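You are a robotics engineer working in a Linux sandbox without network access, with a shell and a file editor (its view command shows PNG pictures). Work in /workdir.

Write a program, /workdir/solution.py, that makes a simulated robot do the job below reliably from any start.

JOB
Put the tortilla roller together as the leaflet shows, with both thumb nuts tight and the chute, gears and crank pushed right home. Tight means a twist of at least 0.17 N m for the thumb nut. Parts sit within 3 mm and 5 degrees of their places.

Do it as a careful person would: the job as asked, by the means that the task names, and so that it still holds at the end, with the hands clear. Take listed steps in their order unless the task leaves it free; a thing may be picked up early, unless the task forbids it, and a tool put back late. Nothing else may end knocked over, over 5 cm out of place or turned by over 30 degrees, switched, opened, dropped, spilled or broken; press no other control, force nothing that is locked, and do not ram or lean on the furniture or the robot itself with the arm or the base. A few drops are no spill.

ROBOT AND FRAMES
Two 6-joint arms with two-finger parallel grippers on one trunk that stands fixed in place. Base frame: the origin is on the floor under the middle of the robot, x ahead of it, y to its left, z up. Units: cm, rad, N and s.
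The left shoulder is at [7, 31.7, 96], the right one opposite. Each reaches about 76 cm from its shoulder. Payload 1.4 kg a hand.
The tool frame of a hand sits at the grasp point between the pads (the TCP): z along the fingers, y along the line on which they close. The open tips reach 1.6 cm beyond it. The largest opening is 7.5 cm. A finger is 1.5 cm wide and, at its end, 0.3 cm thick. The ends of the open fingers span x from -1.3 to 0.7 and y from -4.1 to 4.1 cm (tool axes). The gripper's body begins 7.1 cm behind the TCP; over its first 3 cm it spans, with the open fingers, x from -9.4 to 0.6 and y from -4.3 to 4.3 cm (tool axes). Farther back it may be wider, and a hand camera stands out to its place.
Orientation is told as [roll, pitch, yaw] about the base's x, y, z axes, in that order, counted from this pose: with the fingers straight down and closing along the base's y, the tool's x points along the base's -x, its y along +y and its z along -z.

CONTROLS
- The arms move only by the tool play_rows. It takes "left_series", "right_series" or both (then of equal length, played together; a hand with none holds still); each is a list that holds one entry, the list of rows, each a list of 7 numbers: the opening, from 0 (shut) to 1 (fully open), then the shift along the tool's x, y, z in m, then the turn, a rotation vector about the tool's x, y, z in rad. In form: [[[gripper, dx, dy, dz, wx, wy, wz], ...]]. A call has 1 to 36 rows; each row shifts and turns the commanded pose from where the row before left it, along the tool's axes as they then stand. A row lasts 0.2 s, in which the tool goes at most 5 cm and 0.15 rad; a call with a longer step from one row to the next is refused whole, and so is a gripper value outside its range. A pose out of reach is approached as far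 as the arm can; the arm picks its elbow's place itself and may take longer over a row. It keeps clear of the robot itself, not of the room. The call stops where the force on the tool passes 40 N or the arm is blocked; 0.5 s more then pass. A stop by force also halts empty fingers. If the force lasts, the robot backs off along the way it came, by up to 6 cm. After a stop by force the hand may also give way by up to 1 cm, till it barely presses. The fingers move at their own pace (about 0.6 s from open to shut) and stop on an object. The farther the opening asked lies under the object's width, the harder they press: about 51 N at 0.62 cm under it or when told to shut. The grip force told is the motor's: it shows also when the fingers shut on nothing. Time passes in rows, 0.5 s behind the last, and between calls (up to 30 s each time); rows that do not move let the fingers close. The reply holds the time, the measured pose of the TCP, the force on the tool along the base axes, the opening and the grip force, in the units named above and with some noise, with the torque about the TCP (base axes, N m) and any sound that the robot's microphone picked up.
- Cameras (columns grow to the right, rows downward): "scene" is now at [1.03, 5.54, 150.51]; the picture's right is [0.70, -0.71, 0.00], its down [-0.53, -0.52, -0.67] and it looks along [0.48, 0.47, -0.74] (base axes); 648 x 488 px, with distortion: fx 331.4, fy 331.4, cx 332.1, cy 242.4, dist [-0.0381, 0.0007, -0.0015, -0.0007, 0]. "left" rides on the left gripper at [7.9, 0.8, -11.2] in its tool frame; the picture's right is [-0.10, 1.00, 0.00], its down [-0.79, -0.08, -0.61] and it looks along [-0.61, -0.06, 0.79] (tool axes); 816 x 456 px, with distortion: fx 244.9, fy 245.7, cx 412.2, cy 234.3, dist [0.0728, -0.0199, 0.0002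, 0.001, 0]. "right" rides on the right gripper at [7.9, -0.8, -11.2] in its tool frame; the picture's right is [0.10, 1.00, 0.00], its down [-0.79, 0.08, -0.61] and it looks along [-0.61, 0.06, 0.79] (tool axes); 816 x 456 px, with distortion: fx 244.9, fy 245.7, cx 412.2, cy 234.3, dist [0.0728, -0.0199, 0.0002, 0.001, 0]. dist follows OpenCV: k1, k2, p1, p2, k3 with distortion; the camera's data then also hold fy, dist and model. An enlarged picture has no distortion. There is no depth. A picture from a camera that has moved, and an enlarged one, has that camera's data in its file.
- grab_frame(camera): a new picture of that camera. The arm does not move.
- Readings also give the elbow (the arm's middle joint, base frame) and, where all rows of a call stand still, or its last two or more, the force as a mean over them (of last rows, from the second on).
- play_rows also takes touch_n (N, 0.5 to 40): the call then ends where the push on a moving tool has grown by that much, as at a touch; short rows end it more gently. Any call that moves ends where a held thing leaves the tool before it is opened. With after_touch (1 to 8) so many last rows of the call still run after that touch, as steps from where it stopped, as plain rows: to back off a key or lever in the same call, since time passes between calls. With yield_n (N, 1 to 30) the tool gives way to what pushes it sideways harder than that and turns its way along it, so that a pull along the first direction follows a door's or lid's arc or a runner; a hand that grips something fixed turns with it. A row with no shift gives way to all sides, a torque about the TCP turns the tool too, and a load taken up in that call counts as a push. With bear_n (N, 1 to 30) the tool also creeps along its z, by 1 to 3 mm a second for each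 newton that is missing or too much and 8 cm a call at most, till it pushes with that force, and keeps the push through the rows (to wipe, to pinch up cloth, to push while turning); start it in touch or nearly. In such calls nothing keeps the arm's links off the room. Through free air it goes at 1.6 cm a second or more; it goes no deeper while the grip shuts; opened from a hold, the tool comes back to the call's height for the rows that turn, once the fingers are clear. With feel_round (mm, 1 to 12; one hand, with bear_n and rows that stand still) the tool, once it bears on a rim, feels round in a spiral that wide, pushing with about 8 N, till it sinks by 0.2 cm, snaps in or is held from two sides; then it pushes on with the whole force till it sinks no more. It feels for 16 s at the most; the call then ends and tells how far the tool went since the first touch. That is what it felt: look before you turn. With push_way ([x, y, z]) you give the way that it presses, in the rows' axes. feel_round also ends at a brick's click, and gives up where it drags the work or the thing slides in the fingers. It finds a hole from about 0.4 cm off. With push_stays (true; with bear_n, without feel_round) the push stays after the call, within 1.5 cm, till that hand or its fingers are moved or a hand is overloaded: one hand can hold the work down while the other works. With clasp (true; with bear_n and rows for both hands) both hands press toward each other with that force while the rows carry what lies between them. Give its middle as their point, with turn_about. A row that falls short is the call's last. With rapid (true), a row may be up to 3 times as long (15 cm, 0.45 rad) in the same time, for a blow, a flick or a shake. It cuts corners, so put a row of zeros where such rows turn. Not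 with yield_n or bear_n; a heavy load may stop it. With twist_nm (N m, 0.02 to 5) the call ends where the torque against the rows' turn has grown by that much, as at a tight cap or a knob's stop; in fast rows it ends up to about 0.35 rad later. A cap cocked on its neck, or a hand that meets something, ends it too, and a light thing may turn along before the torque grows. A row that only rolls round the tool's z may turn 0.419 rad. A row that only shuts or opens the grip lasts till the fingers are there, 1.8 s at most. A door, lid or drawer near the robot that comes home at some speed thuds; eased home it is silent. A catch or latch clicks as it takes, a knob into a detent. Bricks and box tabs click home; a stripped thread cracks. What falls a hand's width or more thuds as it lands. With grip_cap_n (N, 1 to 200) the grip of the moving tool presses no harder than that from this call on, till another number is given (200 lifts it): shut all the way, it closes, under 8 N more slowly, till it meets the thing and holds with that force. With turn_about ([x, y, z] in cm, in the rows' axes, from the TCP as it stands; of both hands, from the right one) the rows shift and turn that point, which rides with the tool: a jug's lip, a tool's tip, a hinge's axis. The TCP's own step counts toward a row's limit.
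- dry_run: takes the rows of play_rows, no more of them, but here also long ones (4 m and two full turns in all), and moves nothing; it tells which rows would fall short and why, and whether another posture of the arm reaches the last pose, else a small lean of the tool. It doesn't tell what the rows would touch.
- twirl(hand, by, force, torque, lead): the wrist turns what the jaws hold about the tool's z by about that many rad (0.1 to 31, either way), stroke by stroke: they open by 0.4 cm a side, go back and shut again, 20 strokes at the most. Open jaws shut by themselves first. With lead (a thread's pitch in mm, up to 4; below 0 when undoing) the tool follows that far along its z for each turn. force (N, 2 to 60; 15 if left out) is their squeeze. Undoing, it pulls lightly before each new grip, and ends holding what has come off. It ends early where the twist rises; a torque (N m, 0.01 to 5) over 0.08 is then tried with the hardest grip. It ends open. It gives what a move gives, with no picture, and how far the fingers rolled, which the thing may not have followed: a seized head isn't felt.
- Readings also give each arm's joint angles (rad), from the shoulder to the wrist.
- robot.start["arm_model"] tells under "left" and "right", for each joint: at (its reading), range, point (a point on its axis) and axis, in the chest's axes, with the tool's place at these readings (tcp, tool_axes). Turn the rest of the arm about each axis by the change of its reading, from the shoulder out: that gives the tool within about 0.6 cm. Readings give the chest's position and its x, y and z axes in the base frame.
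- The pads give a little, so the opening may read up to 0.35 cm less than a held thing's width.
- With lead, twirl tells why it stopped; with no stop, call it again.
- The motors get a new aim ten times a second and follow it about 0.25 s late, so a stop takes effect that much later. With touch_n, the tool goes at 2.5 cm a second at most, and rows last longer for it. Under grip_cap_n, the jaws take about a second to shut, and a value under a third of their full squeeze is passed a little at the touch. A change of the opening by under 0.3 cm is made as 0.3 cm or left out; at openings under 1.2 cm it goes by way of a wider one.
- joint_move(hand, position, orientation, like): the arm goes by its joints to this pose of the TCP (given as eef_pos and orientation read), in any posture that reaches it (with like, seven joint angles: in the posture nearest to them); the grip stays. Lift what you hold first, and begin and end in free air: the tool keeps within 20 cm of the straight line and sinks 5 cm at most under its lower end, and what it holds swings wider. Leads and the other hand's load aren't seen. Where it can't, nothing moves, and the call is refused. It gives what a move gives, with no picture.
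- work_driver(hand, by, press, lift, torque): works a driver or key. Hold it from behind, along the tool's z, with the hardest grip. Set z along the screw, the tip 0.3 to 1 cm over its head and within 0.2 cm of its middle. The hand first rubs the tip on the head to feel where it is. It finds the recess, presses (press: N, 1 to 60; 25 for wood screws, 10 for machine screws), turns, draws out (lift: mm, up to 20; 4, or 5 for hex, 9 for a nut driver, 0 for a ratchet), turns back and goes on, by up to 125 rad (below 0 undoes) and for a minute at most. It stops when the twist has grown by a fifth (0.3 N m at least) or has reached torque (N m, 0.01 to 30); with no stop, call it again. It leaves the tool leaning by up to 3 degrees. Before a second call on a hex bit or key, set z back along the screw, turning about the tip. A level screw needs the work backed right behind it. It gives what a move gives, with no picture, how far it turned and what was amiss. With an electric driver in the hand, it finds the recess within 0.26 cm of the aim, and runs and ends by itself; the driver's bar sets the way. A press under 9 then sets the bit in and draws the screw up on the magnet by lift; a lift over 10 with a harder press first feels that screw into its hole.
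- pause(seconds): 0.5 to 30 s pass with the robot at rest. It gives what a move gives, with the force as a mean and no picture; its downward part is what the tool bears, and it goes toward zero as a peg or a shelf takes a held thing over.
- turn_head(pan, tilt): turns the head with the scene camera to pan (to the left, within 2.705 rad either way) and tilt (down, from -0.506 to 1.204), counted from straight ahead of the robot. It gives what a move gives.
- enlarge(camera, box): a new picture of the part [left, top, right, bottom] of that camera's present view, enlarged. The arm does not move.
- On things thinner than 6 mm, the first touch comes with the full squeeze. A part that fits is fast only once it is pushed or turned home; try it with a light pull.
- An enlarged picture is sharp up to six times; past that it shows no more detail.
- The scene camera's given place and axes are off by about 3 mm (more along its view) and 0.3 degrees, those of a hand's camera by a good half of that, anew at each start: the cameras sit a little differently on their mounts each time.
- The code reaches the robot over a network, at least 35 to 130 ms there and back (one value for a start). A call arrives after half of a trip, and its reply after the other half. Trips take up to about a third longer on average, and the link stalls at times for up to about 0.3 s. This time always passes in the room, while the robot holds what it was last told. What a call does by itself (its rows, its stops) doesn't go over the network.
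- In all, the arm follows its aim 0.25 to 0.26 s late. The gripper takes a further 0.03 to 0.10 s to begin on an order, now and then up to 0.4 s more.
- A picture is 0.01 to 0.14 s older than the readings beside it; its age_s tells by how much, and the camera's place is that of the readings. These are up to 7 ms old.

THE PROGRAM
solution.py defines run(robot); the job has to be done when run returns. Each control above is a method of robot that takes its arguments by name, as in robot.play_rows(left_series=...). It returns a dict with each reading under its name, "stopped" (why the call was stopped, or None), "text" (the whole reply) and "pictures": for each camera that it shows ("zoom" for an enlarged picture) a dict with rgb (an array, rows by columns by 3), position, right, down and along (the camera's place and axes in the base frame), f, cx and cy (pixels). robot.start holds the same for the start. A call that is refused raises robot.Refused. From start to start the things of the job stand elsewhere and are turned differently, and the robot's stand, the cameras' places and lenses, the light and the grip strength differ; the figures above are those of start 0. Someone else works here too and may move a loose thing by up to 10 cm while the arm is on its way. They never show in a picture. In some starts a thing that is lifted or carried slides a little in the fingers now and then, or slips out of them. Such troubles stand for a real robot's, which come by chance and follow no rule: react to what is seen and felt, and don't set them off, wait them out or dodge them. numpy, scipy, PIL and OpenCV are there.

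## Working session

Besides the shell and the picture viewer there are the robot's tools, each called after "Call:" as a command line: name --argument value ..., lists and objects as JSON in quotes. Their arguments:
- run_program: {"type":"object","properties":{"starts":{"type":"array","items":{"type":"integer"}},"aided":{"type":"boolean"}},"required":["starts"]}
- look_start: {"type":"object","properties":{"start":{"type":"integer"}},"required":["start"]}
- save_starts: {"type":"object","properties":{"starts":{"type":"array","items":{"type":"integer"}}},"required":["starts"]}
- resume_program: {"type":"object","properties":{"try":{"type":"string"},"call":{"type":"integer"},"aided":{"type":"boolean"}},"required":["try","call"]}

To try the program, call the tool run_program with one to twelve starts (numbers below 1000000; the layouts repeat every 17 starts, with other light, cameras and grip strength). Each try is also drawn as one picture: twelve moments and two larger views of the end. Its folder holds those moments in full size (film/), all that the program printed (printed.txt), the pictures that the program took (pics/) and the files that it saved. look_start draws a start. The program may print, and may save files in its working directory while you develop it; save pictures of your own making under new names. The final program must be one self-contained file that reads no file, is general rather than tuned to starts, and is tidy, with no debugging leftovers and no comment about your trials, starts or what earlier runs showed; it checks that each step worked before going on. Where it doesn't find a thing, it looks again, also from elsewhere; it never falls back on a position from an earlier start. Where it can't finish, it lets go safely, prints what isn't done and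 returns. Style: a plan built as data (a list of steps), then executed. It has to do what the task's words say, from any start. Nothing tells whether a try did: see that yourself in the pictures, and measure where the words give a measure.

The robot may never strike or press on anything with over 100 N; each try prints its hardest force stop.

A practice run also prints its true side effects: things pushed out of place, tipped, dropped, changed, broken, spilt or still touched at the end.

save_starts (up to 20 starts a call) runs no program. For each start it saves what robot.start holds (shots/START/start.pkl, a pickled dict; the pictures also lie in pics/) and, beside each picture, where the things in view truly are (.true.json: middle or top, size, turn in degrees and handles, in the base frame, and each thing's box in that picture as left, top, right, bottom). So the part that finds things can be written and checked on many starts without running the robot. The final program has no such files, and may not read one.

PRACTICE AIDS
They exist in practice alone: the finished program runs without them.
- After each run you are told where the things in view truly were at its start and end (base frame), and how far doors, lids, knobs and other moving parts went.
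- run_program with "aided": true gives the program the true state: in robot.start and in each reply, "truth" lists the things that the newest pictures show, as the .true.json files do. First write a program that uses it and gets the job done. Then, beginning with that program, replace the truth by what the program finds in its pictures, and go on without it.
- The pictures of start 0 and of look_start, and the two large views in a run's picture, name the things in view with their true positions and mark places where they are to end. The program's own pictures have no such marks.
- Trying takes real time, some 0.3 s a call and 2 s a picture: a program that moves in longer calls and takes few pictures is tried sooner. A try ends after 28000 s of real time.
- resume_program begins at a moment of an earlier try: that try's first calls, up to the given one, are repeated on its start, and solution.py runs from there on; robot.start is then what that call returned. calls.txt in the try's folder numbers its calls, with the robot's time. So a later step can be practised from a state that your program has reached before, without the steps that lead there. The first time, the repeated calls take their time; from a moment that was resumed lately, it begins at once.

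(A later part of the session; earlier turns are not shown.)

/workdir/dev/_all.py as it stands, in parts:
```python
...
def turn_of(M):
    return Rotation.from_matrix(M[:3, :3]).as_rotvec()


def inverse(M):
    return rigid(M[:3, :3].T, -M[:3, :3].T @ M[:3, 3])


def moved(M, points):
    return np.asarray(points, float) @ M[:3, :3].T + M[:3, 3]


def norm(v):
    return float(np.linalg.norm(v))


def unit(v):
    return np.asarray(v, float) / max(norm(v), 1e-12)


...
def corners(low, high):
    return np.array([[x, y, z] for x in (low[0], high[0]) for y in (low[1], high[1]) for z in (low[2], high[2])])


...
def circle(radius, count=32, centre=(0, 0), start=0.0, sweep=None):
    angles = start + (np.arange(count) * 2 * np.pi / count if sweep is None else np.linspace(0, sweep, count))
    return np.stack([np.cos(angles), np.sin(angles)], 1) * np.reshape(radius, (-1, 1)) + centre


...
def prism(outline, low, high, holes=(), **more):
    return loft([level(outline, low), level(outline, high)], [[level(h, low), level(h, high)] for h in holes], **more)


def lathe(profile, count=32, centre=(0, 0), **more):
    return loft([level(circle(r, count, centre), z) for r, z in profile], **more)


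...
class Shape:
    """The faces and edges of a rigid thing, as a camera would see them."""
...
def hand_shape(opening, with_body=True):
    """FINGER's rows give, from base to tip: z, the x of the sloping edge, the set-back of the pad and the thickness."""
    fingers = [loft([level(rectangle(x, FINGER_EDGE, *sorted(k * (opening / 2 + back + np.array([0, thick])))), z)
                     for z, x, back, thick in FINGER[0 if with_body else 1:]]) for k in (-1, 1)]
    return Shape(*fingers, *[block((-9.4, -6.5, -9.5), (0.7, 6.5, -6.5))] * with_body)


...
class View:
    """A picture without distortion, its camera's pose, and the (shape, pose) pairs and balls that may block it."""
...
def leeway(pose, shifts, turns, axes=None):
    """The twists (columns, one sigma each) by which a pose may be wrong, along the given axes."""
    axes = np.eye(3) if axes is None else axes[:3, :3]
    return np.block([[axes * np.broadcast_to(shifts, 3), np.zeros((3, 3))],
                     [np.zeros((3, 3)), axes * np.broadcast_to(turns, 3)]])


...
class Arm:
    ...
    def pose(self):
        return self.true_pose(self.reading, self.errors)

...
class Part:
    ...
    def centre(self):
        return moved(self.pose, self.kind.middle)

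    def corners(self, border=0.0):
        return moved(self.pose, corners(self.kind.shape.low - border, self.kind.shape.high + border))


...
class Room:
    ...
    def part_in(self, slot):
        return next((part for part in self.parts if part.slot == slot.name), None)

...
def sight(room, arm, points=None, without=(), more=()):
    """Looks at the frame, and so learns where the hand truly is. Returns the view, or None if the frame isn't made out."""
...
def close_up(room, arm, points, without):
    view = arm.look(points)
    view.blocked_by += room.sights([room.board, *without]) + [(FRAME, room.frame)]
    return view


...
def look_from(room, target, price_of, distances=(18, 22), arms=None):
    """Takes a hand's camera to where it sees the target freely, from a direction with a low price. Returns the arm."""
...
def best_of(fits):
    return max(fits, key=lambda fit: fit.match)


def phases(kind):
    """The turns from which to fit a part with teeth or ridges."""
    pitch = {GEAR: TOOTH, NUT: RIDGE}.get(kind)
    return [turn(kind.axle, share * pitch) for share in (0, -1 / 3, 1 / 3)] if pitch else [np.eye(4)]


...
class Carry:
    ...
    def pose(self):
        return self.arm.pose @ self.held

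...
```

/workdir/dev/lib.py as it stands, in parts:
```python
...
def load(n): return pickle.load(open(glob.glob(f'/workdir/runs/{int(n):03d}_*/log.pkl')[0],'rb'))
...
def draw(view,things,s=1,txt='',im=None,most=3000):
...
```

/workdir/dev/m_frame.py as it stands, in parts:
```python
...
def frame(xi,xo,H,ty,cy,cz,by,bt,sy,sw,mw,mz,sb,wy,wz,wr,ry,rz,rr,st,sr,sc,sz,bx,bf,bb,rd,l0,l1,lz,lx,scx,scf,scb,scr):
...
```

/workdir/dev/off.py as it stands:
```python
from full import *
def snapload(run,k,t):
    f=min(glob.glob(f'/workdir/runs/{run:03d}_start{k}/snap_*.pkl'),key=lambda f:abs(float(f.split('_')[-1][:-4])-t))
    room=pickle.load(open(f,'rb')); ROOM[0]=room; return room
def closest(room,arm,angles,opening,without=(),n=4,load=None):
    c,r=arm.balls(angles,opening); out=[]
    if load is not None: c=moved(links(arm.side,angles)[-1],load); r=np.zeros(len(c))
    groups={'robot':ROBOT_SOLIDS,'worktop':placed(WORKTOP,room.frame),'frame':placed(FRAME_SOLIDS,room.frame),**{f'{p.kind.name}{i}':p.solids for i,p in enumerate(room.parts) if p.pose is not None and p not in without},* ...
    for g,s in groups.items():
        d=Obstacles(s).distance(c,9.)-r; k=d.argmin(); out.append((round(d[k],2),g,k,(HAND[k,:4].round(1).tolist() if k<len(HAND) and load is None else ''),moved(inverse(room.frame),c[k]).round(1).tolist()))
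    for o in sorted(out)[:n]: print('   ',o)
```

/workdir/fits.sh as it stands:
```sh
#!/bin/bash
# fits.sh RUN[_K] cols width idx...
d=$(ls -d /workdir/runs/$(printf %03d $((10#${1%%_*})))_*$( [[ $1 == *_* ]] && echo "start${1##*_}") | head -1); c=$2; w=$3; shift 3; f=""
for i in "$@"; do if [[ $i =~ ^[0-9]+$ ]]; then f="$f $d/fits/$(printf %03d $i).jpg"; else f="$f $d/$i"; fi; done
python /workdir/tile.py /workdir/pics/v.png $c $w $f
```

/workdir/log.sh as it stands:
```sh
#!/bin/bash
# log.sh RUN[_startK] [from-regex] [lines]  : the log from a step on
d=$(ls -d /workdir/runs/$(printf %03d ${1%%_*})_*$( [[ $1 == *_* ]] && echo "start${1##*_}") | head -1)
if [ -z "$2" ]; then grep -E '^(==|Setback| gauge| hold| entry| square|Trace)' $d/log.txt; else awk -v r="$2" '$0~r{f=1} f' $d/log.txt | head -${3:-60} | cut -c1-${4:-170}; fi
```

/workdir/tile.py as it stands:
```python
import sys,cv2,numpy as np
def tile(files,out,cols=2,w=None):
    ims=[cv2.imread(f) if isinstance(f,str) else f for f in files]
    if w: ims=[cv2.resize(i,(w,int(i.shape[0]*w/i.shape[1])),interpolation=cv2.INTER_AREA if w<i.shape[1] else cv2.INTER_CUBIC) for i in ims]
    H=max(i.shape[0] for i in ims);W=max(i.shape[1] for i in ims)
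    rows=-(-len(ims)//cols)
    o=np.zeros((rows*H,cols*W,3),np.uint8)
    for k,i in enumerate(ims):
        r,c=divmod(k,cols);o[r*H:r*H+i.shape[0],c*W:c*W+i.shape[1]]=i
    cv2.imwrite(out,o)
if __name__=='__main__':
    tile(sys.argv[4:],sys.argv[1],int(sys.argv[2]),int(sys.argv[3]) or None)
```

View /workdir/start0/pics/000_scene.png

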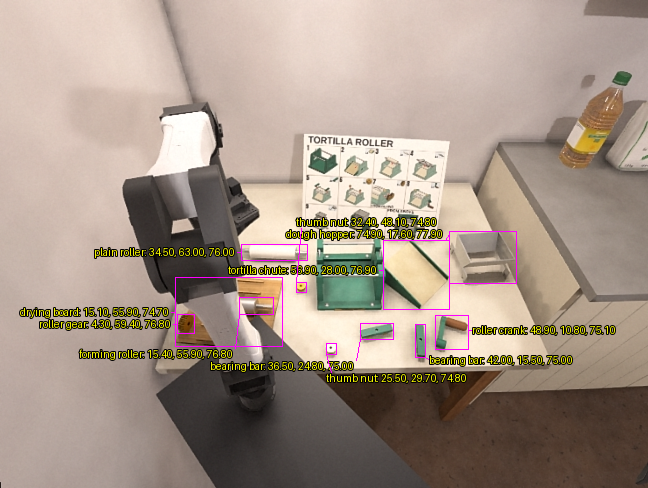

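```bash
cd /workdir; ./log.sh 42_9 'tighten the left thumb nut' 60 230 | grep -v NOTE
```

```text
== tighten the left thumb nut (call 319, t=480, real 661)
   fit#236 frame m=0.82 w=0.79 n=515 d=[-0.09  0.44 -0.28] [ 1.3  0.6 -0. ] 0.1s
   fit#237 nut m=0.86 w=0.84 n=401 d=[-0.1  -0.35  0.24] [0.8 0.1 0.5] 0.1s
   fit#238 nut m=0.86 w=0.84 n=401 d=[-0.1  -0.35  0.24] [0.8 0.1 7.1] 0.0s
   fit#239 nut m=0.86 w=0.84 n=401 d=[-0.1  -0.35  0.24] [ 0.8  0.2 -6.1] 0.0s
   fit#240 frame m=0.79 w=0.78 n=504 d=[ 0.01  0.   -0.01] [ 0. -0.  0.] 0.1s
   fit#241 nut m=0.87 w=0.83 n=114 d=[-0.04 -0.02  0.02] [ 0.  -0.2 -0. ] 0.0s
   fit#242 nut m=0.87 w=0.83 n=114 d=[ 0.   -0.01  0.63] [ 0.  -0.2 -0. ] 0.0s
   fit#243 nut m=0.87 w=0.83 n=114 d=[-0.03 -0.02  0.22] [ 0.  -0.2 -0. ] 0.0s
   fit#244 nut m=0.87 w=0.83 n=114 d=[-0.06 -0.03 -0.19] [ 0.  -0.2 -0. ] 0.0s
   fit#245 nut m=0.86 w=0.83 n=114 d=[-0.09 -0.04 -0.6 ] [ 0.  -0.2 -0. ] 0.0s
   fit#246 nut m=0.49 w=0.40 n=116 d=[-0.   -0.01 -0.07] [ 0.1 -0.  -0. ] 0.0s
 gauge left stud 0.71
Setback at "tighten the left thumb nut": the nut is not tight.
== tighten the left thumb nut AFTER SETBACK (call 329, t=502, real 687)
   fit#247 frame m=0.79 w=0.78 n=507 d=[-0. -0.  0.] [ 0. -0.  0.] 0.1s
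   fit#248 frame m=0.79 w=0.78 n=505 d=[0. 0. 0.] [ 0.  0. -0.] 0.1s
   fit#249 frame m=0.83 w=0.80 n=522 d=[-0.07  0.2  -0.02] [ 1.   0.3 -0.2] 0.1s
   fit#250 nut m=0.86 w=0.85 n=392 d=[-0.15 -0.33  0.13] [1.  0.2 2.3] 0.1s
   fit#251 nut m=0.86 w=0.85 n=392 d=[-0.15 -0.33  0.13] [1.  0.2 8.9] 0.0s
   fit#252 nut m=0.86 w=0.84 n=392 d=[-0.15 -0.34  0.13] [ 1.   0.3 -4.3] 0.0s
   fit#253 frame m=0.79 w=0.78 n=509 d=[-0.  0.  0.] [-0.  0.  0.] 0.1s
   fit#254 nut m=0.86 w=0.82 n=114 d=[-0.04 -0.03 -0.01] [ 0.  -0.2 -0. ] 0.0s
   fit#255 nut m=0.86 w=0.81 n=114 d=[ 0.01 -0.01  0.63] [ 0.  -0.1 -0. ] 0.0s
   fit#256 nut m=0.86 w=0.82 n=114 d=[-0.02 -0.02  0.22] [ 0.  -0.2 -0. ] 0.0s
   fit#257 nut m=0.86 w=0.82 n=114 d=[-0.05 -0.03 -0.19] [ 0.  -0.2 -0. ] 0.0s
   fit#258 nut m=0.86 w=0.82 n=114 d=[-0.08 -0.04 -0.6 ] [ 0.  -0.2 -0. ] 0.0s
   fit#259 nut m=0.48 w=0.39 n=116 d=[-0.   -0.01 -0.07] [ 0.1 -0.  -0. ] 0.0s
 gauge left stud 0.75
Setback at "tighten the left thumb nut": the nut is not tight.
== tighten the left thumb nut AFTER SETBACK (call 356, t=541, real 740)
   fit#260 frame m=0.79 w=0.78 n=506 d=[ 0.01 -0.   -0.  ] [ 0.  0. -0.] 0.1s
   fit#261 frame m=0.79 w=0.78 n=507 d=[ 0. -0. -0.] [-0. -0.  0.] 0.1s
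   fit#262 frame m=0.72 w=0.69 n=553 d=[-0.04  0.27 -0.06] [-0.   0.6  0.1] 0.1s
   fit#263 frame m=0.82 w=0.77 n=192 d=[-0.11  0.02  0.1 ] [-0.  -0.1 -0.3] 0.1s
   fit#264 frame m=0.79 w=0.75 n=283 d=[-0.41  0.18  0.18] [0.4 0.7 0.3] 0.1s
   fit#265 frame m=0.70 w=0.60 n=578 d=[ 0.19 -0.14 -0.06] [ 0.3  0.7 -0.1] 0.1s
   fit#266 frame m=0.75 w=0.73 n=324 d=[-0.29 -0.05  0.06] [-0.3  0.5 -0.2] 0.1s
   fit#267 frame m=0.82 w=0.80 n=541 d=[ 0.05  0.28 -0.04] [ 1.1  0.1 -0.2] 0.1s
   fit#268 nut m=0.83 w=0.81 n=425 d=[-0.12 -0.31  0.12] [0.6 0.  5.4] 0.1s
   fit#269 nut m=0.84 w=0.81 n=422 d=[-0.12 -0.31  0.12] [ 0.6  0.1 -7.8] 0.0s
   fit#270 nut m=0.83 w=0.81 n=425 d=[-0.12 -0.31  0.12] [ 0.6  0.1 -1.2] 0.0s
   call396 left {'rapid': True, 'twist_nm': 0.294} p=[54.83, 14.84, 89.85] f=[-6.5, 2.9, 0.1] tq=[0.06, -0.06, -0.05] o=2.23 g=60.0 stopped in row 3 (left hand): the torque grew by the amount asked; the 
  grip 2.21
   fit#271 frame m=0.81 w=0.78 n=560 d=[-0.2   0.24 -0.41] [ 1.4  0.5 -0.2] 0.1s
   fit#272 nut m=0.79 w=0.76 n=440 d=[ 0.01 -0.35  0.14] [ 0.4 -0.4  2.2] 0.1s
   fit#273 nut m=0.78 w=0.72 n=440 d=[ 0.01 -0.35  0.14] [  0.4  -0.4 -10.6] 0.0s
   fit#274 nut m=0.79 w=0.75 n=440 d=[ 0.01 -0.35  0.14] [ 0.4 -0.4 -4.4] 0.0s
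   fit#275 frame m=0.79 w=0.77 n=509 d=[-0.01 -0.    0.  ] [-0.  0.  0.] 0.1s
   fit#276 nut m=0.88 w=0.85 n=117 d=[-0.06 -0.04 -0.29] [-0.1 -0.2  0.1] 0.0s
   fit#277 nut m=0.88 w=0.84 n=115 d=[-0.   -0.02  0.45] [-0.1 -0.2  0.1] 0.0s
   fit#278 nut m=0.88 w=0.85 n=117 d=[-0.03 -0.03  0.04] [-0.1 -0.2  0.1] 0.0s
```

```bash
cd /workdir; ./log.sh 42_3 'tighten the right thumb nut' 40 230 | grep -v NOTE
```

```text
== tighten the right thumb nut (call 323, t=494, real 682)
   fit#250 frame m=0.79 w=0.75 n=456 d=[-0.41  0.13  0.04] [0.4 1.2 0. ] 0.1s
   fit#251 nut m=0.81 w=0.79 n=444 d=[ 0.06 -0.27 -0.05] [0.2 0.1 0.5] 0.1s
   fit#252 nut m=0.80 w=0.79 n=417 d=[ 0.06 -0.26 -0.06] [0.2 0.1 6.6] 0.0s
   fit#253 nut m=0.80 w=0.79 n=445 d=[ 0.06 -0.27 -0.05] [ 0.2  0.1 -6.1] 0.0s
   fit#254 frame m=0.73 w=0.72 n=496 d=[-0.35  0.16 -0.08] [0.4 1.1 0.1] 0.1s
   fit#255 nut m=0.81 w=0.71 n=390 d=[ 0.03 -0.19 -0.1 ] [ 0.3  0.1 -8. ] 0.1s
   fit#256 nut m=0.80 w=0.67 n=387 d=[ 0.03 -0.19 -0.1 ] [ 0.3  0.1 -2.1] 0.0s
   fit#257 nut m=0.79 w=0.62 n=389 d=[ 0.04 -0.19 -0.1 ] [0.3 0.1 3.8] 0.0s
   fit#258 frame m=0.75 w=0.73 n=489 d=[-0.26  0.1   0.  ] [0.5 0.9 0.1] 0.1s
   fit#259 nut m=0.80 w=0.71 n=455 d=[ 0.05 -0.21  0.05] [0.2 0.1 6.9] 0.1s
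   fit#260 nut m=0.81 w=0.71 n=384 d=[ 0.05 -0.2   0.05] [ 0.2  0.2 -5.4] 0.0s
   fit#261 nut m=0.82 w=0.74 n=422 d=[ 0.05 -0.2   0.05] [0.2 0.2 1.2] 0.0s
   call363 right {'rapid': True, 'twist_nm': 0.294} p=[52.84, -7.84, 87.77] f=[0.4, 1.0, 1.4] tq=[0.06, 0.08, -0.03] o=0.0 g=37.4 stopped in row 21 (right hand): the held thing left the tool; the comm 
   fit#262 frame m=0.73 w=0.72 n=534 d=[ 0.01  0.   -0.01] [ 0. -0.  0.] 0.1s
   fit#263 nut m=0.85 w=0.82 n=117 d=[-0.04  0.01  0.04] [-0.  -0.4  0. ] 0.0s
   fit#264 nut m=0.85 w=0.82 n=117 d=[-0.04  0.01  0.09] [-0.  -0.4  0. ] 0.0s
   fit#265 nut m=0.85 w=0.82 n=118 d=[-0.07  0.02 -0.33] [-0.  -0.4 -0. ] 0.0s
   fit#266 nut m=0.86 w=0.83 n=118 d=[-0.1   0.02 -0.74] [-0.1 -0.4  0. ] 0.0s
   fit#267 nut m=0.44 w=0.39 n=122 d=[-0.02  0.04 -0.2 ] [-0.   0.1  0. ] 0.0s
   fit#268 nut m=0.44 w=0.40 n=122 d=[-0.05  0.04 -0.61] [-0.  0. -0.] 0.0s
 gauge right stud 0.16
Setback at "tighten the right thumb nut": the nut is not tight.
== tighten the right thumb nut AFTER SETBACK (call 367, t=620, real 830)
   fit#269 frame m=0.75 w=0.74 n=524 d=[ 0.  0. -0.] [-0.   0.1 -0. ] 0.1s
   fit#270 frame m=0.80 w=0.77 n=508 d=[-0.34  0.09 -0.03] [ 0.4  0.9 -0.1] 0.1s
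   fit#271 nut m=0.85 w=0.82 n=447 d=[ 0.04 -0.25  0.12] [ 0.3  0.  -2. ] 0.1s
   fit#272 nut m=0.85 w=0.82 n=447 d=[ 0.04 -0.25  0.12] [0.3 0.  4.6] 0.0s
   fit#273 nut m=0.85 w=0.82 n=447 d=[ 0.04 -0.25  0.12] [ 0.3  0.1 -8.6] 0.0s
   call380 right {'rapid': True, 'twist_nm': 0.294} p=[54.52, -10.63, 88.18] f=[-0.6, -0.6, -1.3] tq=[0.02, -0.03, 0.01] o=2.27 g=53.8 stopped in row 3 (right hand): the torque grew by the amount asked; th 
  grip 2.27
   fit#274 frame m=0.74 w=0.73 n=530 d=[-0.  0.  0.] [-0. -0.  0.] 0.1s
   fit#275 nut m=0.85 w=0.82 n=117 d=[-0.05  0.01 -0.04] [-0.  -0.4 -0. ] 0.0s
   fit#276 nut m=0.85 w=0.82 n=117 d=[-0.04  0.01  0.07] [-0.  -0.4 -0. ] 0.0s
   fit#277 nut m=0.85 w=0.82 n=118 d=[-0.07  0.01 -0.34] [-0.  -0.4 -0. ] 0.0s
   fit#278 nut m=0.86 w=0.83 n=118 d=[-0.1   0.02 -0.75] [-0.1 -0.5 -0. ] 0.0s
   fit#279 nut m=0.47 w=0.43 n=122 d=[-0.02  0.04 -0.21] [-0.   0.1 -0. ] 0.0s
   fit#280 nut m=0.47 w=0.42 n=122 d=[-0.05  0.04 -0.62] [ 0.  0. -0.] 0.0s
 gauge right stud 0.15
== put a gear on the plain roller (call 388, t=652, real 868)
```

```bash
cd /workdir; ./fits.sh 42_9 2 800 236 237 249 250; cp pics/v.png pics/v1.png; ./fits.sh 42_3 2 800 250 251 258 259
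```

```text
(no output)
```

View /workdir/pics/v1.png

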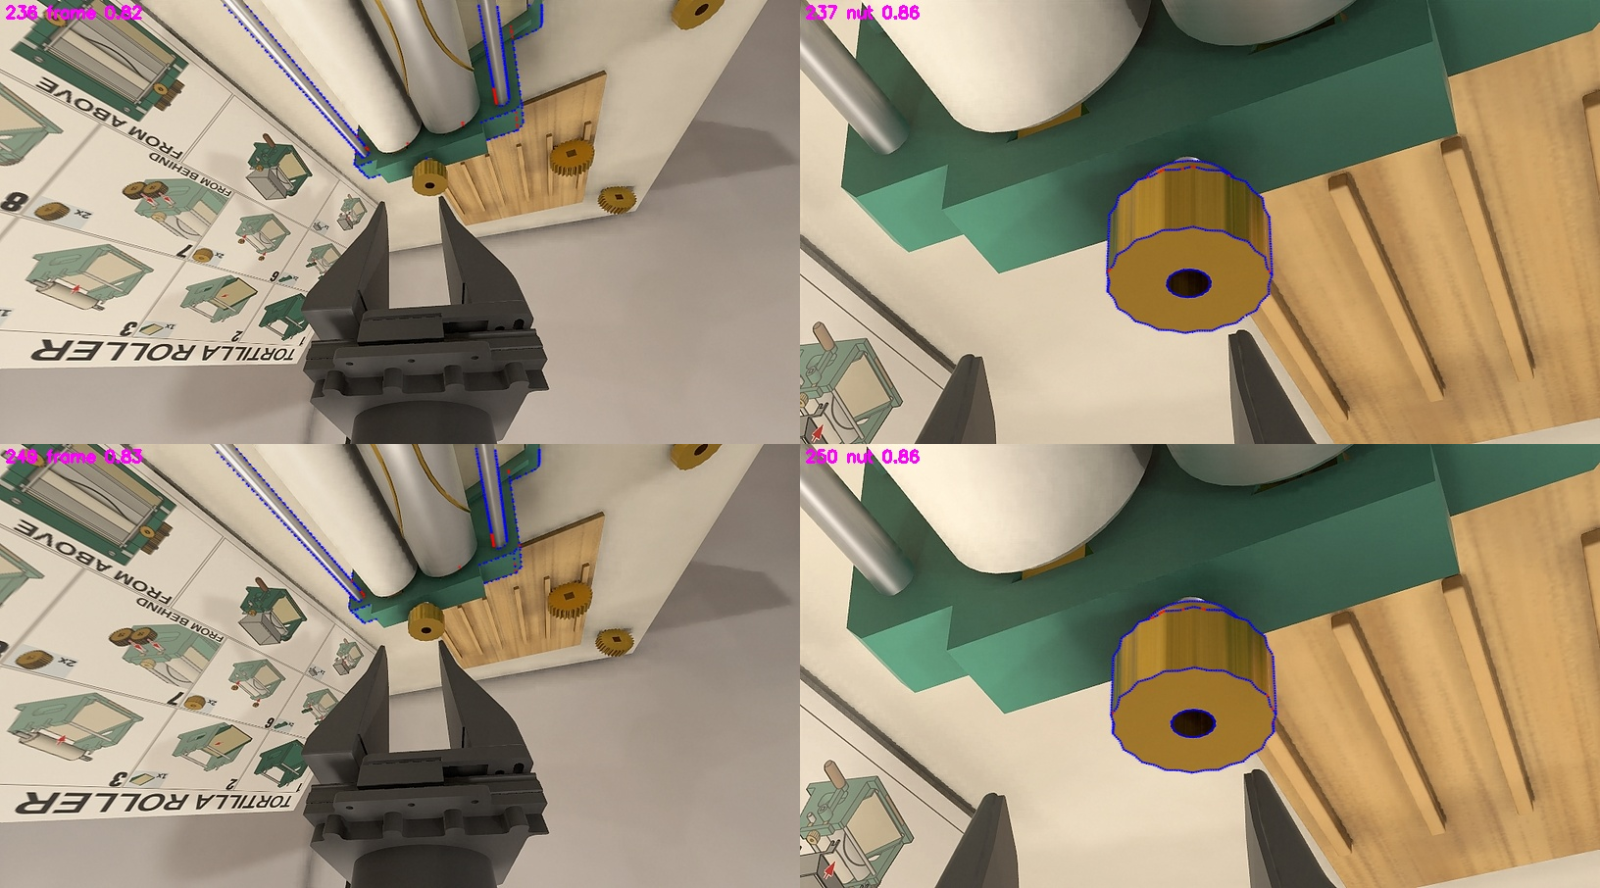

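```bash
cd /workdir; python - <<'E'
import json,glob,collections
S=collections.defaultdict(set)
for f in glob.glob('shots/*/pics/000_scene.true.json'):
    for t in json.load(open(f))['things']: S[t['name']].add(tuple(t.get('size',[])))
for k,v in S.items(): print(k,sorted(v)[:6],len(v))
print(json.load(open('shots/1/pics/000_scene.true.json'))['things'][:2])
E
grep -h 'fit#[0-9]* nut' runs/042_start{3,9,13}/log.txt | awk '{split($5,a,"="); if(a[2]>300) print}' | head -0; ./log.sh 42_9 'start a thumb nut on the left' 45 200 | grep -v NOTE
```

```text
tortilla chute [(13.4, 14.5, 5.8)] 1
plain roller [(20.6, 4.0, 4.0)] 1
forming roller [(21.6, 4.0, 4.0)] 1
bearing bar [(1.8, 8.0, 2.0)] 1
roller gear [(1.6, 4.0, 4.0)] 1
roller crank [(6.6, 2.2, 8.8)] 1
dough hopper [(12.8, 12.8, 7.8)] 1
thumb nut [(2.3, 2.3, 1.6)] 1
drying board [(23.0, 20.4, 1.4)] 1
[{'name': 'tortilla chute', 'centre': [59.4, -10.7, 76.9], 'size': [13.4, 14.5, 5.8], 'yaw': -92.0, 'tilt': 0, 'foot_top_z': [74.0, 79.8], 'box': [362, 187, 376, 235]}, {'name': 'plain roller', 'centre': [64.6, 35.9, 76.8], 'size': [20.6, 4.0, 4.0], 'yaw': -87.0, 'tilt': 6, 'foot_top_z': [74.6, 79.0], 'box': [204, 183, 231, 197]}]
== start a thumb nut on the left stud (call 290, t=441, real 612)
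 hold nut left cost=1.1 w=2.3 p=[-12.4 -15.6   2.1] z=[ 0.42  0.05 -0.91] y=[-0.12  0.99  0.  ]
   fit#207 frame m=0.61 w=0.55 n=296 d=[ 0.08  0.06 -0.27] [-0.3  0.7  0.2] 0.1s
   fit#208 nut m=0.85 w=0.79 n=391 d=[-0.07  0.41  0.26] [-0.1  0.   7.1] 0.1s
   fit#209 nut m=0.84 w=0.78 n=392 d=[-0.07  0.41  0.26] [-0.1 -0.  -6.1] 0.0s
   fit#210 nut m=0.85 w=0.79 n=391 d=[-0.07  0.41  0.26] [-0.1  0.   0.5] 0.0s
 hold nut left cost=2.6 w=2.3 p=[-12.8 -15.7   2.3] z=[ 0.41  0.1  -0.91] y=[-0.24  0.97  0.  ]
   fit#211 nut m=0.88 w=0.87 n=410 d=[-0.02 -0.07 -0.07] [-0.   0.1 -0.3] 0.1s
   fit#212 nut m=0.88 w=0.87 n=393 d=[-0.02 -0.07 -0.07] [-0.1  0.1  6.2] 0.0s
   fit#213 nut m=0.88 w=0.87 n=410 d=[-0.02 -0.07 -0.07] [-0.   0.1 -6.9] 0.0s
  grip 2.21
   fit#214 nut m=0.82 w=0.79 n=335 d=[ 0.05 -0.09 -0.1 ] [ 0.1 -0.  -0.1] 0.1s
 entry final=True cost=0.0 p=[-7.9 -0.7 15. ] z=[ 0.07  0.42 -0.91] y=[-0.99  0.17 -0.  ]
   fit#215 frame m=0.64 w=0.50 n=487 d=[ 0.12  0.09 -0.34] [-0.1 -0.4 -0. ] 0.1s
   fit#216 nut m=0.82 w=0.80 n=128 d=[-0.   -0.01 -0.01] [-0.   0.2  0.1] 0.0s
  at [-7.54  0.06 15.07] [  -0.1    0.1 -100.3] True
   fit#217 frame m=0.71 w=0.59 n=534 d=[-0.05  0.1   0.18] [ 0.3 -0.1  0.1] 0.1s
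   fit#218 nut m=0.82 w=0.80 n=125 d=[-0.   -0.   -0.01] [0.  0.3 0.1] 0.0s
  at [-7.79 -0.16 14.3 ] [  -0.4   -0.5 -100.1] True
   fit#219 frame m=0.70 w=0.58 n=526 d=[-0.02  0.04 -0.03] [0.2 0.1 0.1] 0.0s
   fit#220 nut m=0.83 w=0.82 n=130 d=[-0.   -0.   -0.01] [-0.   0.2  0.1] 0.1s
  at [-7.81  0.06 14.77] [  0.5  -0.1 -99.9] True
   fit#221 frame m=0.69 w=0.59 n=493 d=[ 0.01 -0.01 -0.  ] [ 0.2 -0.2  0.1] 0.1s
   fit#222 nut m=0.83 w=0.80 n=119 d=[-0.    0.   -0.01] [ 0.2  0.4 -0. ] 0.0s
  at [-7.88 -0.07 13.59] [ -0.1   0.1 -99.8] True
   fit#223 frame m=0.69 w=0.58 n=505 d=[-0.07  0.03 -0.15] [0.1 0.1 0. ] 0.1s
   fit#224 nut m=0.82 w=0.80 n=119 d=[-0.    0.   -0.01] [ 0.2  0.4 -0. ] 0.0s
  at [-7.76  0.09 13.54] [  -0.     0.  -100.2] True
   fit#225 frame m=0.71 w=0.60 n=525 d=[0.04 0.06 0.04] [-0.  -0.2  0.1] 0.1s
   fit#226 nut m=0.84 w=0.80 n=122 d=[-0.    0.   -0.01] [ 0.2  0.4 -0. ] 0.0s
  at [-7.75 -0.08 13.74] [   0.3    0.  -100.3] True
   fit#227 frame m=0.69 w=0.59 n=504 d=[ 0.01 -0.01 -0.05] [ 0.1 -0.   0. ] 0.1s
   fit#228 nut m=0.84 w=0.82 n=116 d=[-0.01  0.   -0.01] [ 0.  -0.1  0. ] 0.0s
  at [-7.85 -0.23 12.95] [ -0.1  -0.  -99.9] True
  let go [-7.89 -0.16 12.84] [   0.5    0.1 -145.4]
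   fit#229 frame m=0.79 w=0.78 n=506 d=[ 0.02  0.01 -0.02] [ 0. -0.  0.] 0.1s
   fit#230 nut m=0.87 w=0.84 n=114 d=[-0.04 -0.02  0.05] [ 0.  -0.2 -0. ] 0.0s
   fit#231 nut m=0.87 w=0.84 n=114 d=[ 0.   -0.01  0.64] [ 0.  -0.2 -0.1] 0.0s
   fit#232 nut m=0.87 w=0.84 n=114 d=[-0.03 -0.02  0.22] [ 0.  -0.2 -0. ] 0.0s
   fit#233 nut m=0.87 w=0.83 n=114 d=[-0.06 -0.03 -0.19] [ 0.  -0.2 -0. ] 0.0s
   fit#234 nut m=0.87 w=0.83 n=114 d=[-0.08 -0.04 -0.6 ] [ 0.  -0.2 -0. ] 0.0s
   fit#235 nut m=0.48 w=0.40 n=116 d=[-0.   -0.01 -0.07] [ 0. -0. -0.] 0.0s
 gauge left stud 0.67
== tighten the left thumb nut (call 319, t=480, real 661)
   fit#236 frame m=0.82 w=0.79 n=515 d=[-0.09  0.44 -0.28] [ 1.3  0.6 -0. ] 0.1s
```

```bash
cd /workdir; sed -n '319,330p' runs/042_start9/calls.txt | cut -c1-420; ls runs/042_start9 | head -30 | tr '\n' ' '; ls runs/042_start9/pics | wc -l; du -sh runs; df -h /workdir | tail -1
```

```text
319 479.7 s enlarge
320 484.7 s play_rows
321 484.8 s enlarge
322 485.1 s enlarge
323 486.9 s play_rows
324 487.9 s play_rows
325 492.5 s play_rows
326 498.3 s play_rows
327 500.3 s play_rows
328 502.0 s play_rows
329 502.1 s enlarge
330 503.6 s play_rows
calls.txt end.png film film.png fits log.txt map12.jpg map197.jpg map338.jpg map346.jpg map365.jpg map373.jpg map376.jpg map379.jpg map383.jpg map386.jpg map390.jpg map434.jpg map442.jpg map445.jpg map448.jpg map452.jpg map455.jpg map459.jpg map84.jpg pics printed.txt snap_0.0.pkl snap_109.7.pkl snap_131.7.pkl 464
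3.7G	runs
/dev/vda        252G  5.6G   76G   7% /
```

```bash
cd /workdir; cat > dev/x_scale.py <<'E'
data=[]
def views(part,dirs,dist=(18,22)):
    for d in dirs:
        w=room.frame[:3,:3]@unit(d)
        try: arm=look_from(room,part.centre,lambda ways:-12*ways@w,dist)
        except Trouble as e: print(e); continue
        v0=sight(room,arm); v1=sight(room,arm)
        v=close_up(room,arm,part.corners(2.5 if part.kind is NUT else 1),[part])
        p=room.link.readings['pictures']['zoom']
        data.append(dict(kind=part.kind.name,slot=part.slot,pose=part.pose,cam=v.pose,pic=p,arm=arm.name,ok=v1 is not None,tool=arm.pose,opening=arm.opening,
            wide=None if v1 is None else dict(rgb=v1.rgb,f=v1.focal[0],cx=v1.centre[0],cy=v1.centre[1])))
        print(part.kind.name,moved(inverse(room.frame),v.pose[:3,3]).round(1),v1 is not None)
views(room.part_in(LEFT_STUD),[(1,-.3,1),(0,-1,1),(-1,-.5,1),(0,0,1),(-.5,-1,.4)])
views(room.part_in(RIGHT_STUD),[(1,-.3,1),(0,-1,1),(-1,-.5,1),(0,0,1),(.5,-1,.4)])
views(room.part_in(FRONT_SQUARE),[(-1,-1,.3),(0,-1,1),(-1,-.3,1),(0,0,1)])
views(next(p for p in room.parts if p.kind is CRANK),[(1,-1,1),(0,-1,.5),(-1,-1,1),(0,0,1)])
pickle.dump(data,open('scale.pkl','wb'))
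E
echo '{"setbacks":0,"verb":0,"test":"x_scale.py"}' > dev/opt.json; grep '^==' runs/042_start3/log.txt | tail -3
```

```text
== put the crank on the forming roller AFTER SETBACK (call 861, t=1390, real 1957)
== put the crank on the forming roller AFTER SETBACK (call 1035, t=1649, real 2350)
== end (call 1207, t=1913, real 2745)
```

Call:
resume_program --try "042_start3" --call 526

```text
start 3: the program ran to its end; ended at 981 s after 79 calls; force stops 0; side effects: none; picture: runs/044_start3/film.png
truly, at the start (base frame, cm): tortilla chute middle [56.3, -21.6, 76.9], turned -89.0 degrees; plain roller middle [52.9, 30.1, 76.8], turned -83.0 degrees; forming roller middle [45.8, 28.7, 76.8], turned -83.0 degrees; bearing bar middle [40.6, 8.6, 75.0], turned -54.0 degrees; bearing bar middle [40.0, -21.2, 75.0], turned -73.0 degrees; roller gear middle [30.3, 35.6, 74.8], turned 23.0 degrees; roller gear middle [39.4, 22.6, 76.8], turned 160.0 degrees; roller crank middle [41.5, -35.9, 75.1], turned -75.0 degrees; dough hopper middle [73.1, -33.2, 77.9], turned 78.0 degrees; thumb nut middle [37.2, 1.0, 74.8], turned -127.0 degrees; thumb nut middle [39.3, -3.6, 74.8], turned 91.0 degrees; drying board middle [45.6, 28.8, 74.7], turned -83.0 degrees
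truly, at the end (base frame, cm): tortilla chute middle [53.4, -1.9, 78.1], turned -90.0 degrees; plain roller middle [56.6, -1.8, 83.5], turned -90.0 degrees; forming roller middle [52.4, -2.2, 83.5], turned -90.0 degrees; bearing bar middle [54.5, 5.8, 85.2], turned -90.0 degrees; bearing bar middle [54.5, -9.8, 85.2], turned -91.0 degrees; roller gear middle [52.4, 7.5, 83.4], turned 90.0 degrees; roller gear middle [56.6, 7.5, 83.4], turned -90.0 degrees; roller crank middle [41.5, -35.9, 75.1], turned -75.0 degrees; dough hopper middle [73.1, -33.2, 77.9], turned 78.0 degrees; thumb nut middle [54.5, 5.8, 87.0], turned -179.0 degrees; thumb nut middle [54.5, -9.8, 87.0], turned 79.0 degrees; drying board middle [45.6, 28.8, 74.7], turned -83.0 degrees
time 883.4 /workdir/runs/042_start3/snap_883.3.pkl
resumed from /workdir/runs/042_start3/snap_883.3.pkl
== end (call 602, t=977, real 990)
undone 3
```

```bash
cd /workdir; grep -v 'fit#\|NOTE' runs/044_start3/log.txt | head -24; cd dev; cat > t19.py <<'E'
from off import *
room=snapload(42,3,883); Fit.__init__=__import__('run')._fit
data=pickle.load(open('/workdir/runs/044_start3/scale.pkl','rb'))
KK={k.name:k for k in KINDS.values()}
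groups=collections.defaultdict(list); Fi=inverse(room.frame)
for d in data:
    kind=KK[d['kind']]; v=View(d['pic'],d['cam'],[(hand_shape(d['opening']),d['tool']),(FRAME,room.frame)]+[(p.kind.shape,p.pose) for p in room.parts if norm(p.pose[:3,3]-d['pose'][:3,3])>.5 and p.kind is not BOARD])
    f=best_of(Fit(kind.shape,d['pose']@ph,[v],leeway(d['pose'],.4,(.03,.03,.06))) for ph in phases(kind))
    c=moved(Fi@f.pose,kind.middle); eye=moved(Fi,d['cam'][:3,3])
    groups[d['kind'],d['slot']].append((eye,c))
    print(d['kind'],d['slot'],'eye',eye.round(1),'c',c.round(2),f'm={f.match:.2f}',(turn_of(f.pose@inverse(d['pose']))/DEG).round(1))
for g,L in groups.items():
    A=np.vstack([np.column_stack([np.eye(3),(e-c)]) for e,c in L]); b=np.concatenate([c for e,c in L])
    x=np.linalg.lstsq(A,b,rcond=None)[0]; print(g,x.round(3),'res',(A@x-b).round(2))
E
python t19.py
```

```text
nut [ 8.3 -4.  27.4] True
nut [ -4.6 -14.8  28.7] True
nut [-25.4  -8.6  22.8] True
nut [-14.7  -0.6  29.7] True
nut [-15.1 -14.7  20.6] True
nut [22.3 -5.1 28.4] True
nut [  9.1 -16.9  27.6] True
nut [ -1.2 -10.5  24.8] True
nut [14.4 -0.7 29.7] True
nut [ 14.3 -15.1  20.6] True
gear [-25.5 -16.5  14.5] True
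gear [-10.8 -20.1  22. ] True
gear [-24.8  -8.8  23.7] True
gear [-17.7  -2.7  30. ] True
crank [ 46.3 -25.5  14.1] True
crank [ 35.4 -30.4  14.4] True
crank [ 24.4 -23.9  12. ] False
crank [ 27.5 -15.3  18. ] False
== end (call 602, t=977, real 990)
{'play_rows': 62, 'n_play_rows': 23, 'enlarge': 49, 'n_enlarge': 55, 'grab_frame': 3, 'n_grab_frame': 1} cpu 8
nut left stud eye [ 8.3 -4.  27.4] c [-7.51 -0.09 13.26] m=0.85 [ 0.2 -0.4  0.4]
nut left stud eye [ -4.6 -14.8  28.7] c [-7.73 -0.39 13.37] m=0.87 [ 0.5 -0.   1.2]
nut left stud eye [-25.4  -8.6  22.8] c [-8.1  -0.14 13.15] m=0.89 [-0.2 -0.2  2.4]
nut left stud eye [-14.7  -0.6  29.7] c [-7.94  0.01 13.36] m=0.87 [-0.8  0.   0.5]
nut left stud eye [-15.1 -14.7  20.6] c [-7.92 -0.24 13.12] m=0.88 [ 0.  -0.5  2.4]
nut right stud eye [22.3 -5.1 28.4] c [ 8.05 -0.07 13.26] m=0.87 [ 0.4 -0.2 -0.8]
nut right stud eye [  9.1 -16.9  27.6] c [ 7.84 -0.42 13.44] m=0.89 [-0.8 -1.  -1.6]
nut right stud eye [ -1.2 -10.5  24.8] c [ 7.52 -0.26 13.36] m=0.85 [-0.4 -0.5 -0.8]
nut right stud eye [14.4 -0.7 29.7] c [ 7.95 -0.01 13.37] m=0.88 [ 0.5  0.5 -0.7]
nut right stud eye [ 14.3 -15.1  20.6] c [ 7.9  -0.25 13.12] m=0.88 [ 0.  -0.6 -1.9]
gear front square eye [-25.5 -16.5  14.5] c [-9.43 -2.01  9.36] m=0.85 [-0.4  0.2 -0.2]
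gear front square eye [-10.8 -20.1  22. ] c [-9.48 -2.    9.34] m=0.85 [-0.5  0.  -1. ]
gear front square eye [-24.8  -8.8  23.7] c [-9.44 -2.04  9.33] m=0.84 [-0.3  0.3 -0.2]
gear front square eye [-17.7  -2.7  30. ] c [-9.46 -2.1   9.29] m=0.85 [-0.3  0.3 -0.3]
crank None eye [ 46.3 -25.5  14.1] c [ 33.95 -13.07   1.12] m=0.82 [ 0.  -0.1  0.2]
crank None eye [ 35.4 -30.4  14.4] c [ 33.89 -13.07   1.1 ] m=0.83 [ 0.1 -0.3  0.1]
crank None eye [ 24.4 -23.9  12. ] c [ 34.13 -13.12   1.15] m=0.81 [-1.  -0.1 -0.4]
crank None eye [ 27.5 -15.3  18. ] c [ 34.07 -13.13   1.12] m=0.68 [-1.1  0.1 -0. ]
('nut', 'left stud') [-7.791 -0.005 13.006  0.02 ] res [ 0.03  0.    0.02  0.    0.1  -0.07 -0.04 -0.03  0.05  0.02 -0.02 -0.04 -0.01 -0.05  0.03]
('nut', 'right stud') [ 7.761  0.017 13.011  0.023] res [ 0.04 -0.03  0.1  -0.05  0.06 -0.1   0.03  0.04 -0.08 -0.04  0.01  0.02  0.01 -0.08  0.07]
('gear', 'front square') [-9.496 -2.082  9.385 -0.004] res [-0.   -0.01  0.   -0.01 -0.   -0.01  0.01 -0.01 -0.    0.    0.02  0.01]
('crank', None) [ 34.004 -13.171   1.214  -0.007] res [-0.03 -0.02  0.01  0.1   0.02  0.02 -0.05  0.02 -0.01 -0.02 -0.03 -0.02]
```

```bash
cd /workdir/dev; cat > t20.py <<'E'
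from off import *
room=snapload(42,3,883); Fit.__init__=__import__('run')._fit
data=[d for d in pickle.load(open('/workdir/runs/044_start3/scale.pkl','rb')) if d['kind']=='nut']
Fi=inverse(room.frame)
V=[View(d['pic'],d['cam'],[(hand_shape(d['opening']),d['tool']),(FRAME,room.frame)]+[(p.kind.shape,p.pose) for p in room.parts if p.kind is BAR]) for d in data]
def shape(R,r,lo,hi,hole,col):
    return Shape(prism(circle(np.tile([R,r],18),36),lo,hi,[circle(hole,16)],crease=60),lathe([(col,0),(col,lo)],paint='brass'))
def ev(p,show=False):
    S=shape(*p); m=[]; e=[]; ims=[]
    for d,v in zip(data,V):
        f=best_of(Fit(S,d['pose']@ph,[v],leeway(d['pose'],.3,(.01,.01,.06))) for ph in phases(NUT))
        c=moved(Fi@f.pose,(0,0,.8)); true=np.array([np.sign(c[0])*7.8,0,13]); w=unit(moved(Fi,d['cam'][:3,3])-true)
        m.append(f.match); e.append(((c-true)@w,*(c-true)))
        if show: ims.append(cv2.resize(draw(v,[(S,f.pose)],most=500)[60:400,220:600],None,fx=1.2,fy=1.2))
    print(np.round(p,3),f'm={np.mean(m):.4f}',np.mean(e,0).round(3),np.std(e,0).round(3),flush=True)
    if show: cv2.imwrite('/workdir/pics/v.png',np.vstack([np.hstack(ims[:3]),np.hstack(ims[4:7])]))
p0=np.array([1.2,1.153,.5,1.6,.315,.81]); ev(p0)
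p=np.array([1.226,1.178,.48,1.6,.322,.828]); ev(p,True)
for k,s in enumerate([.012,.015,.025,.025,.012,.03]):
    for sg in(-1,1): q=p.copy(); q[k]+=sg*s; ev(q)
E
python t20.py
```

```text
[1.2   1.153 0.5   1.6   0.315 0.81 ] m=0.8722 [ 0.417  0.006 -0.186  0.282] [0.1   0.195 0.143 0.113]
[1.226 1.178 0.48  1.6   0.322 0.828] m=0.8767 [ 0.071 -0.012 -0.034  0.056] [0.086 0.036 0.054 0.069]
[1.214 1.178 0.48  1.6   0.322 0.828] m=0.8765 [ 0.146 -0.004 -0.066  0.106] [0.083 0.06  0.071 0.07 ]
[1.238 1.178 0.48  1.6   0.322 0.828] m=0.8727 [-0.025 -0.009  0.012 -0.003] [0.096 0.056 0.051 0.069]
[1.226 1.163 0.48  1.6   0.322 0.828] m=0.8686 [ 0.125 -0.007 -0.052  0.096] [0.092 0.052 0.067 0.076]
[1.226 1.193 0.48  1.6   0.322 0.828] m=0.8770 [ 0.011 -0.013 -0.012  0.011] [0.078 0.031 0.037 0.066]
[1.226 1.178 0.455 1.6   0.322 0.828] m=0.8693 [-0.002 -0.009  0.008  0.02 ] [0.112 0.061 0.062 0.074]
[1.226 1.178 0.505 1.6   0.322 0.828] m=0.8761 [ 0.121 -0.01  -0.061  0.083] [0.088 0.056 0.065 0.071]
[1.226 1.178 0.48  1.575 0.322 0.828] m=0.8757 [ 0.178 -0.012 -0.086  0.127] [0.092 0.08  0.077 0.073]
[1.226 1.178 0.48  1.625 0.322 0.828] m=0.8702 [-0.05  -0.009  0.028 -0.02 ] [0.109 0.067 0.066 0.071]
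[1.226 1.178 0.48  1.6   0.31  0.828] m=0.8754 [ 0.074 -0.011 -0.034  0.058] [0.085 0.037 0.053 0.068]
[1.226 1.178 0.48  1.6   0.334 0.828] m=0.8743 [ 0.066 -0.012 -0.032  0.052] [0.085 0.036 0.052 0.068]
[1.226 1.178 0.48  1.6   0.322 0.798] m=0.8709 [ 0.111 -0.012 -0.057  0.075] [0.088 0.054 0.062 0.071]
[1.226 1.178 0.48  1.6   0.322 0.858] m=0.8739 [ 0.027 -0.011 -0.007  0.034] [0.086 0.036 0.045 0.066]
```

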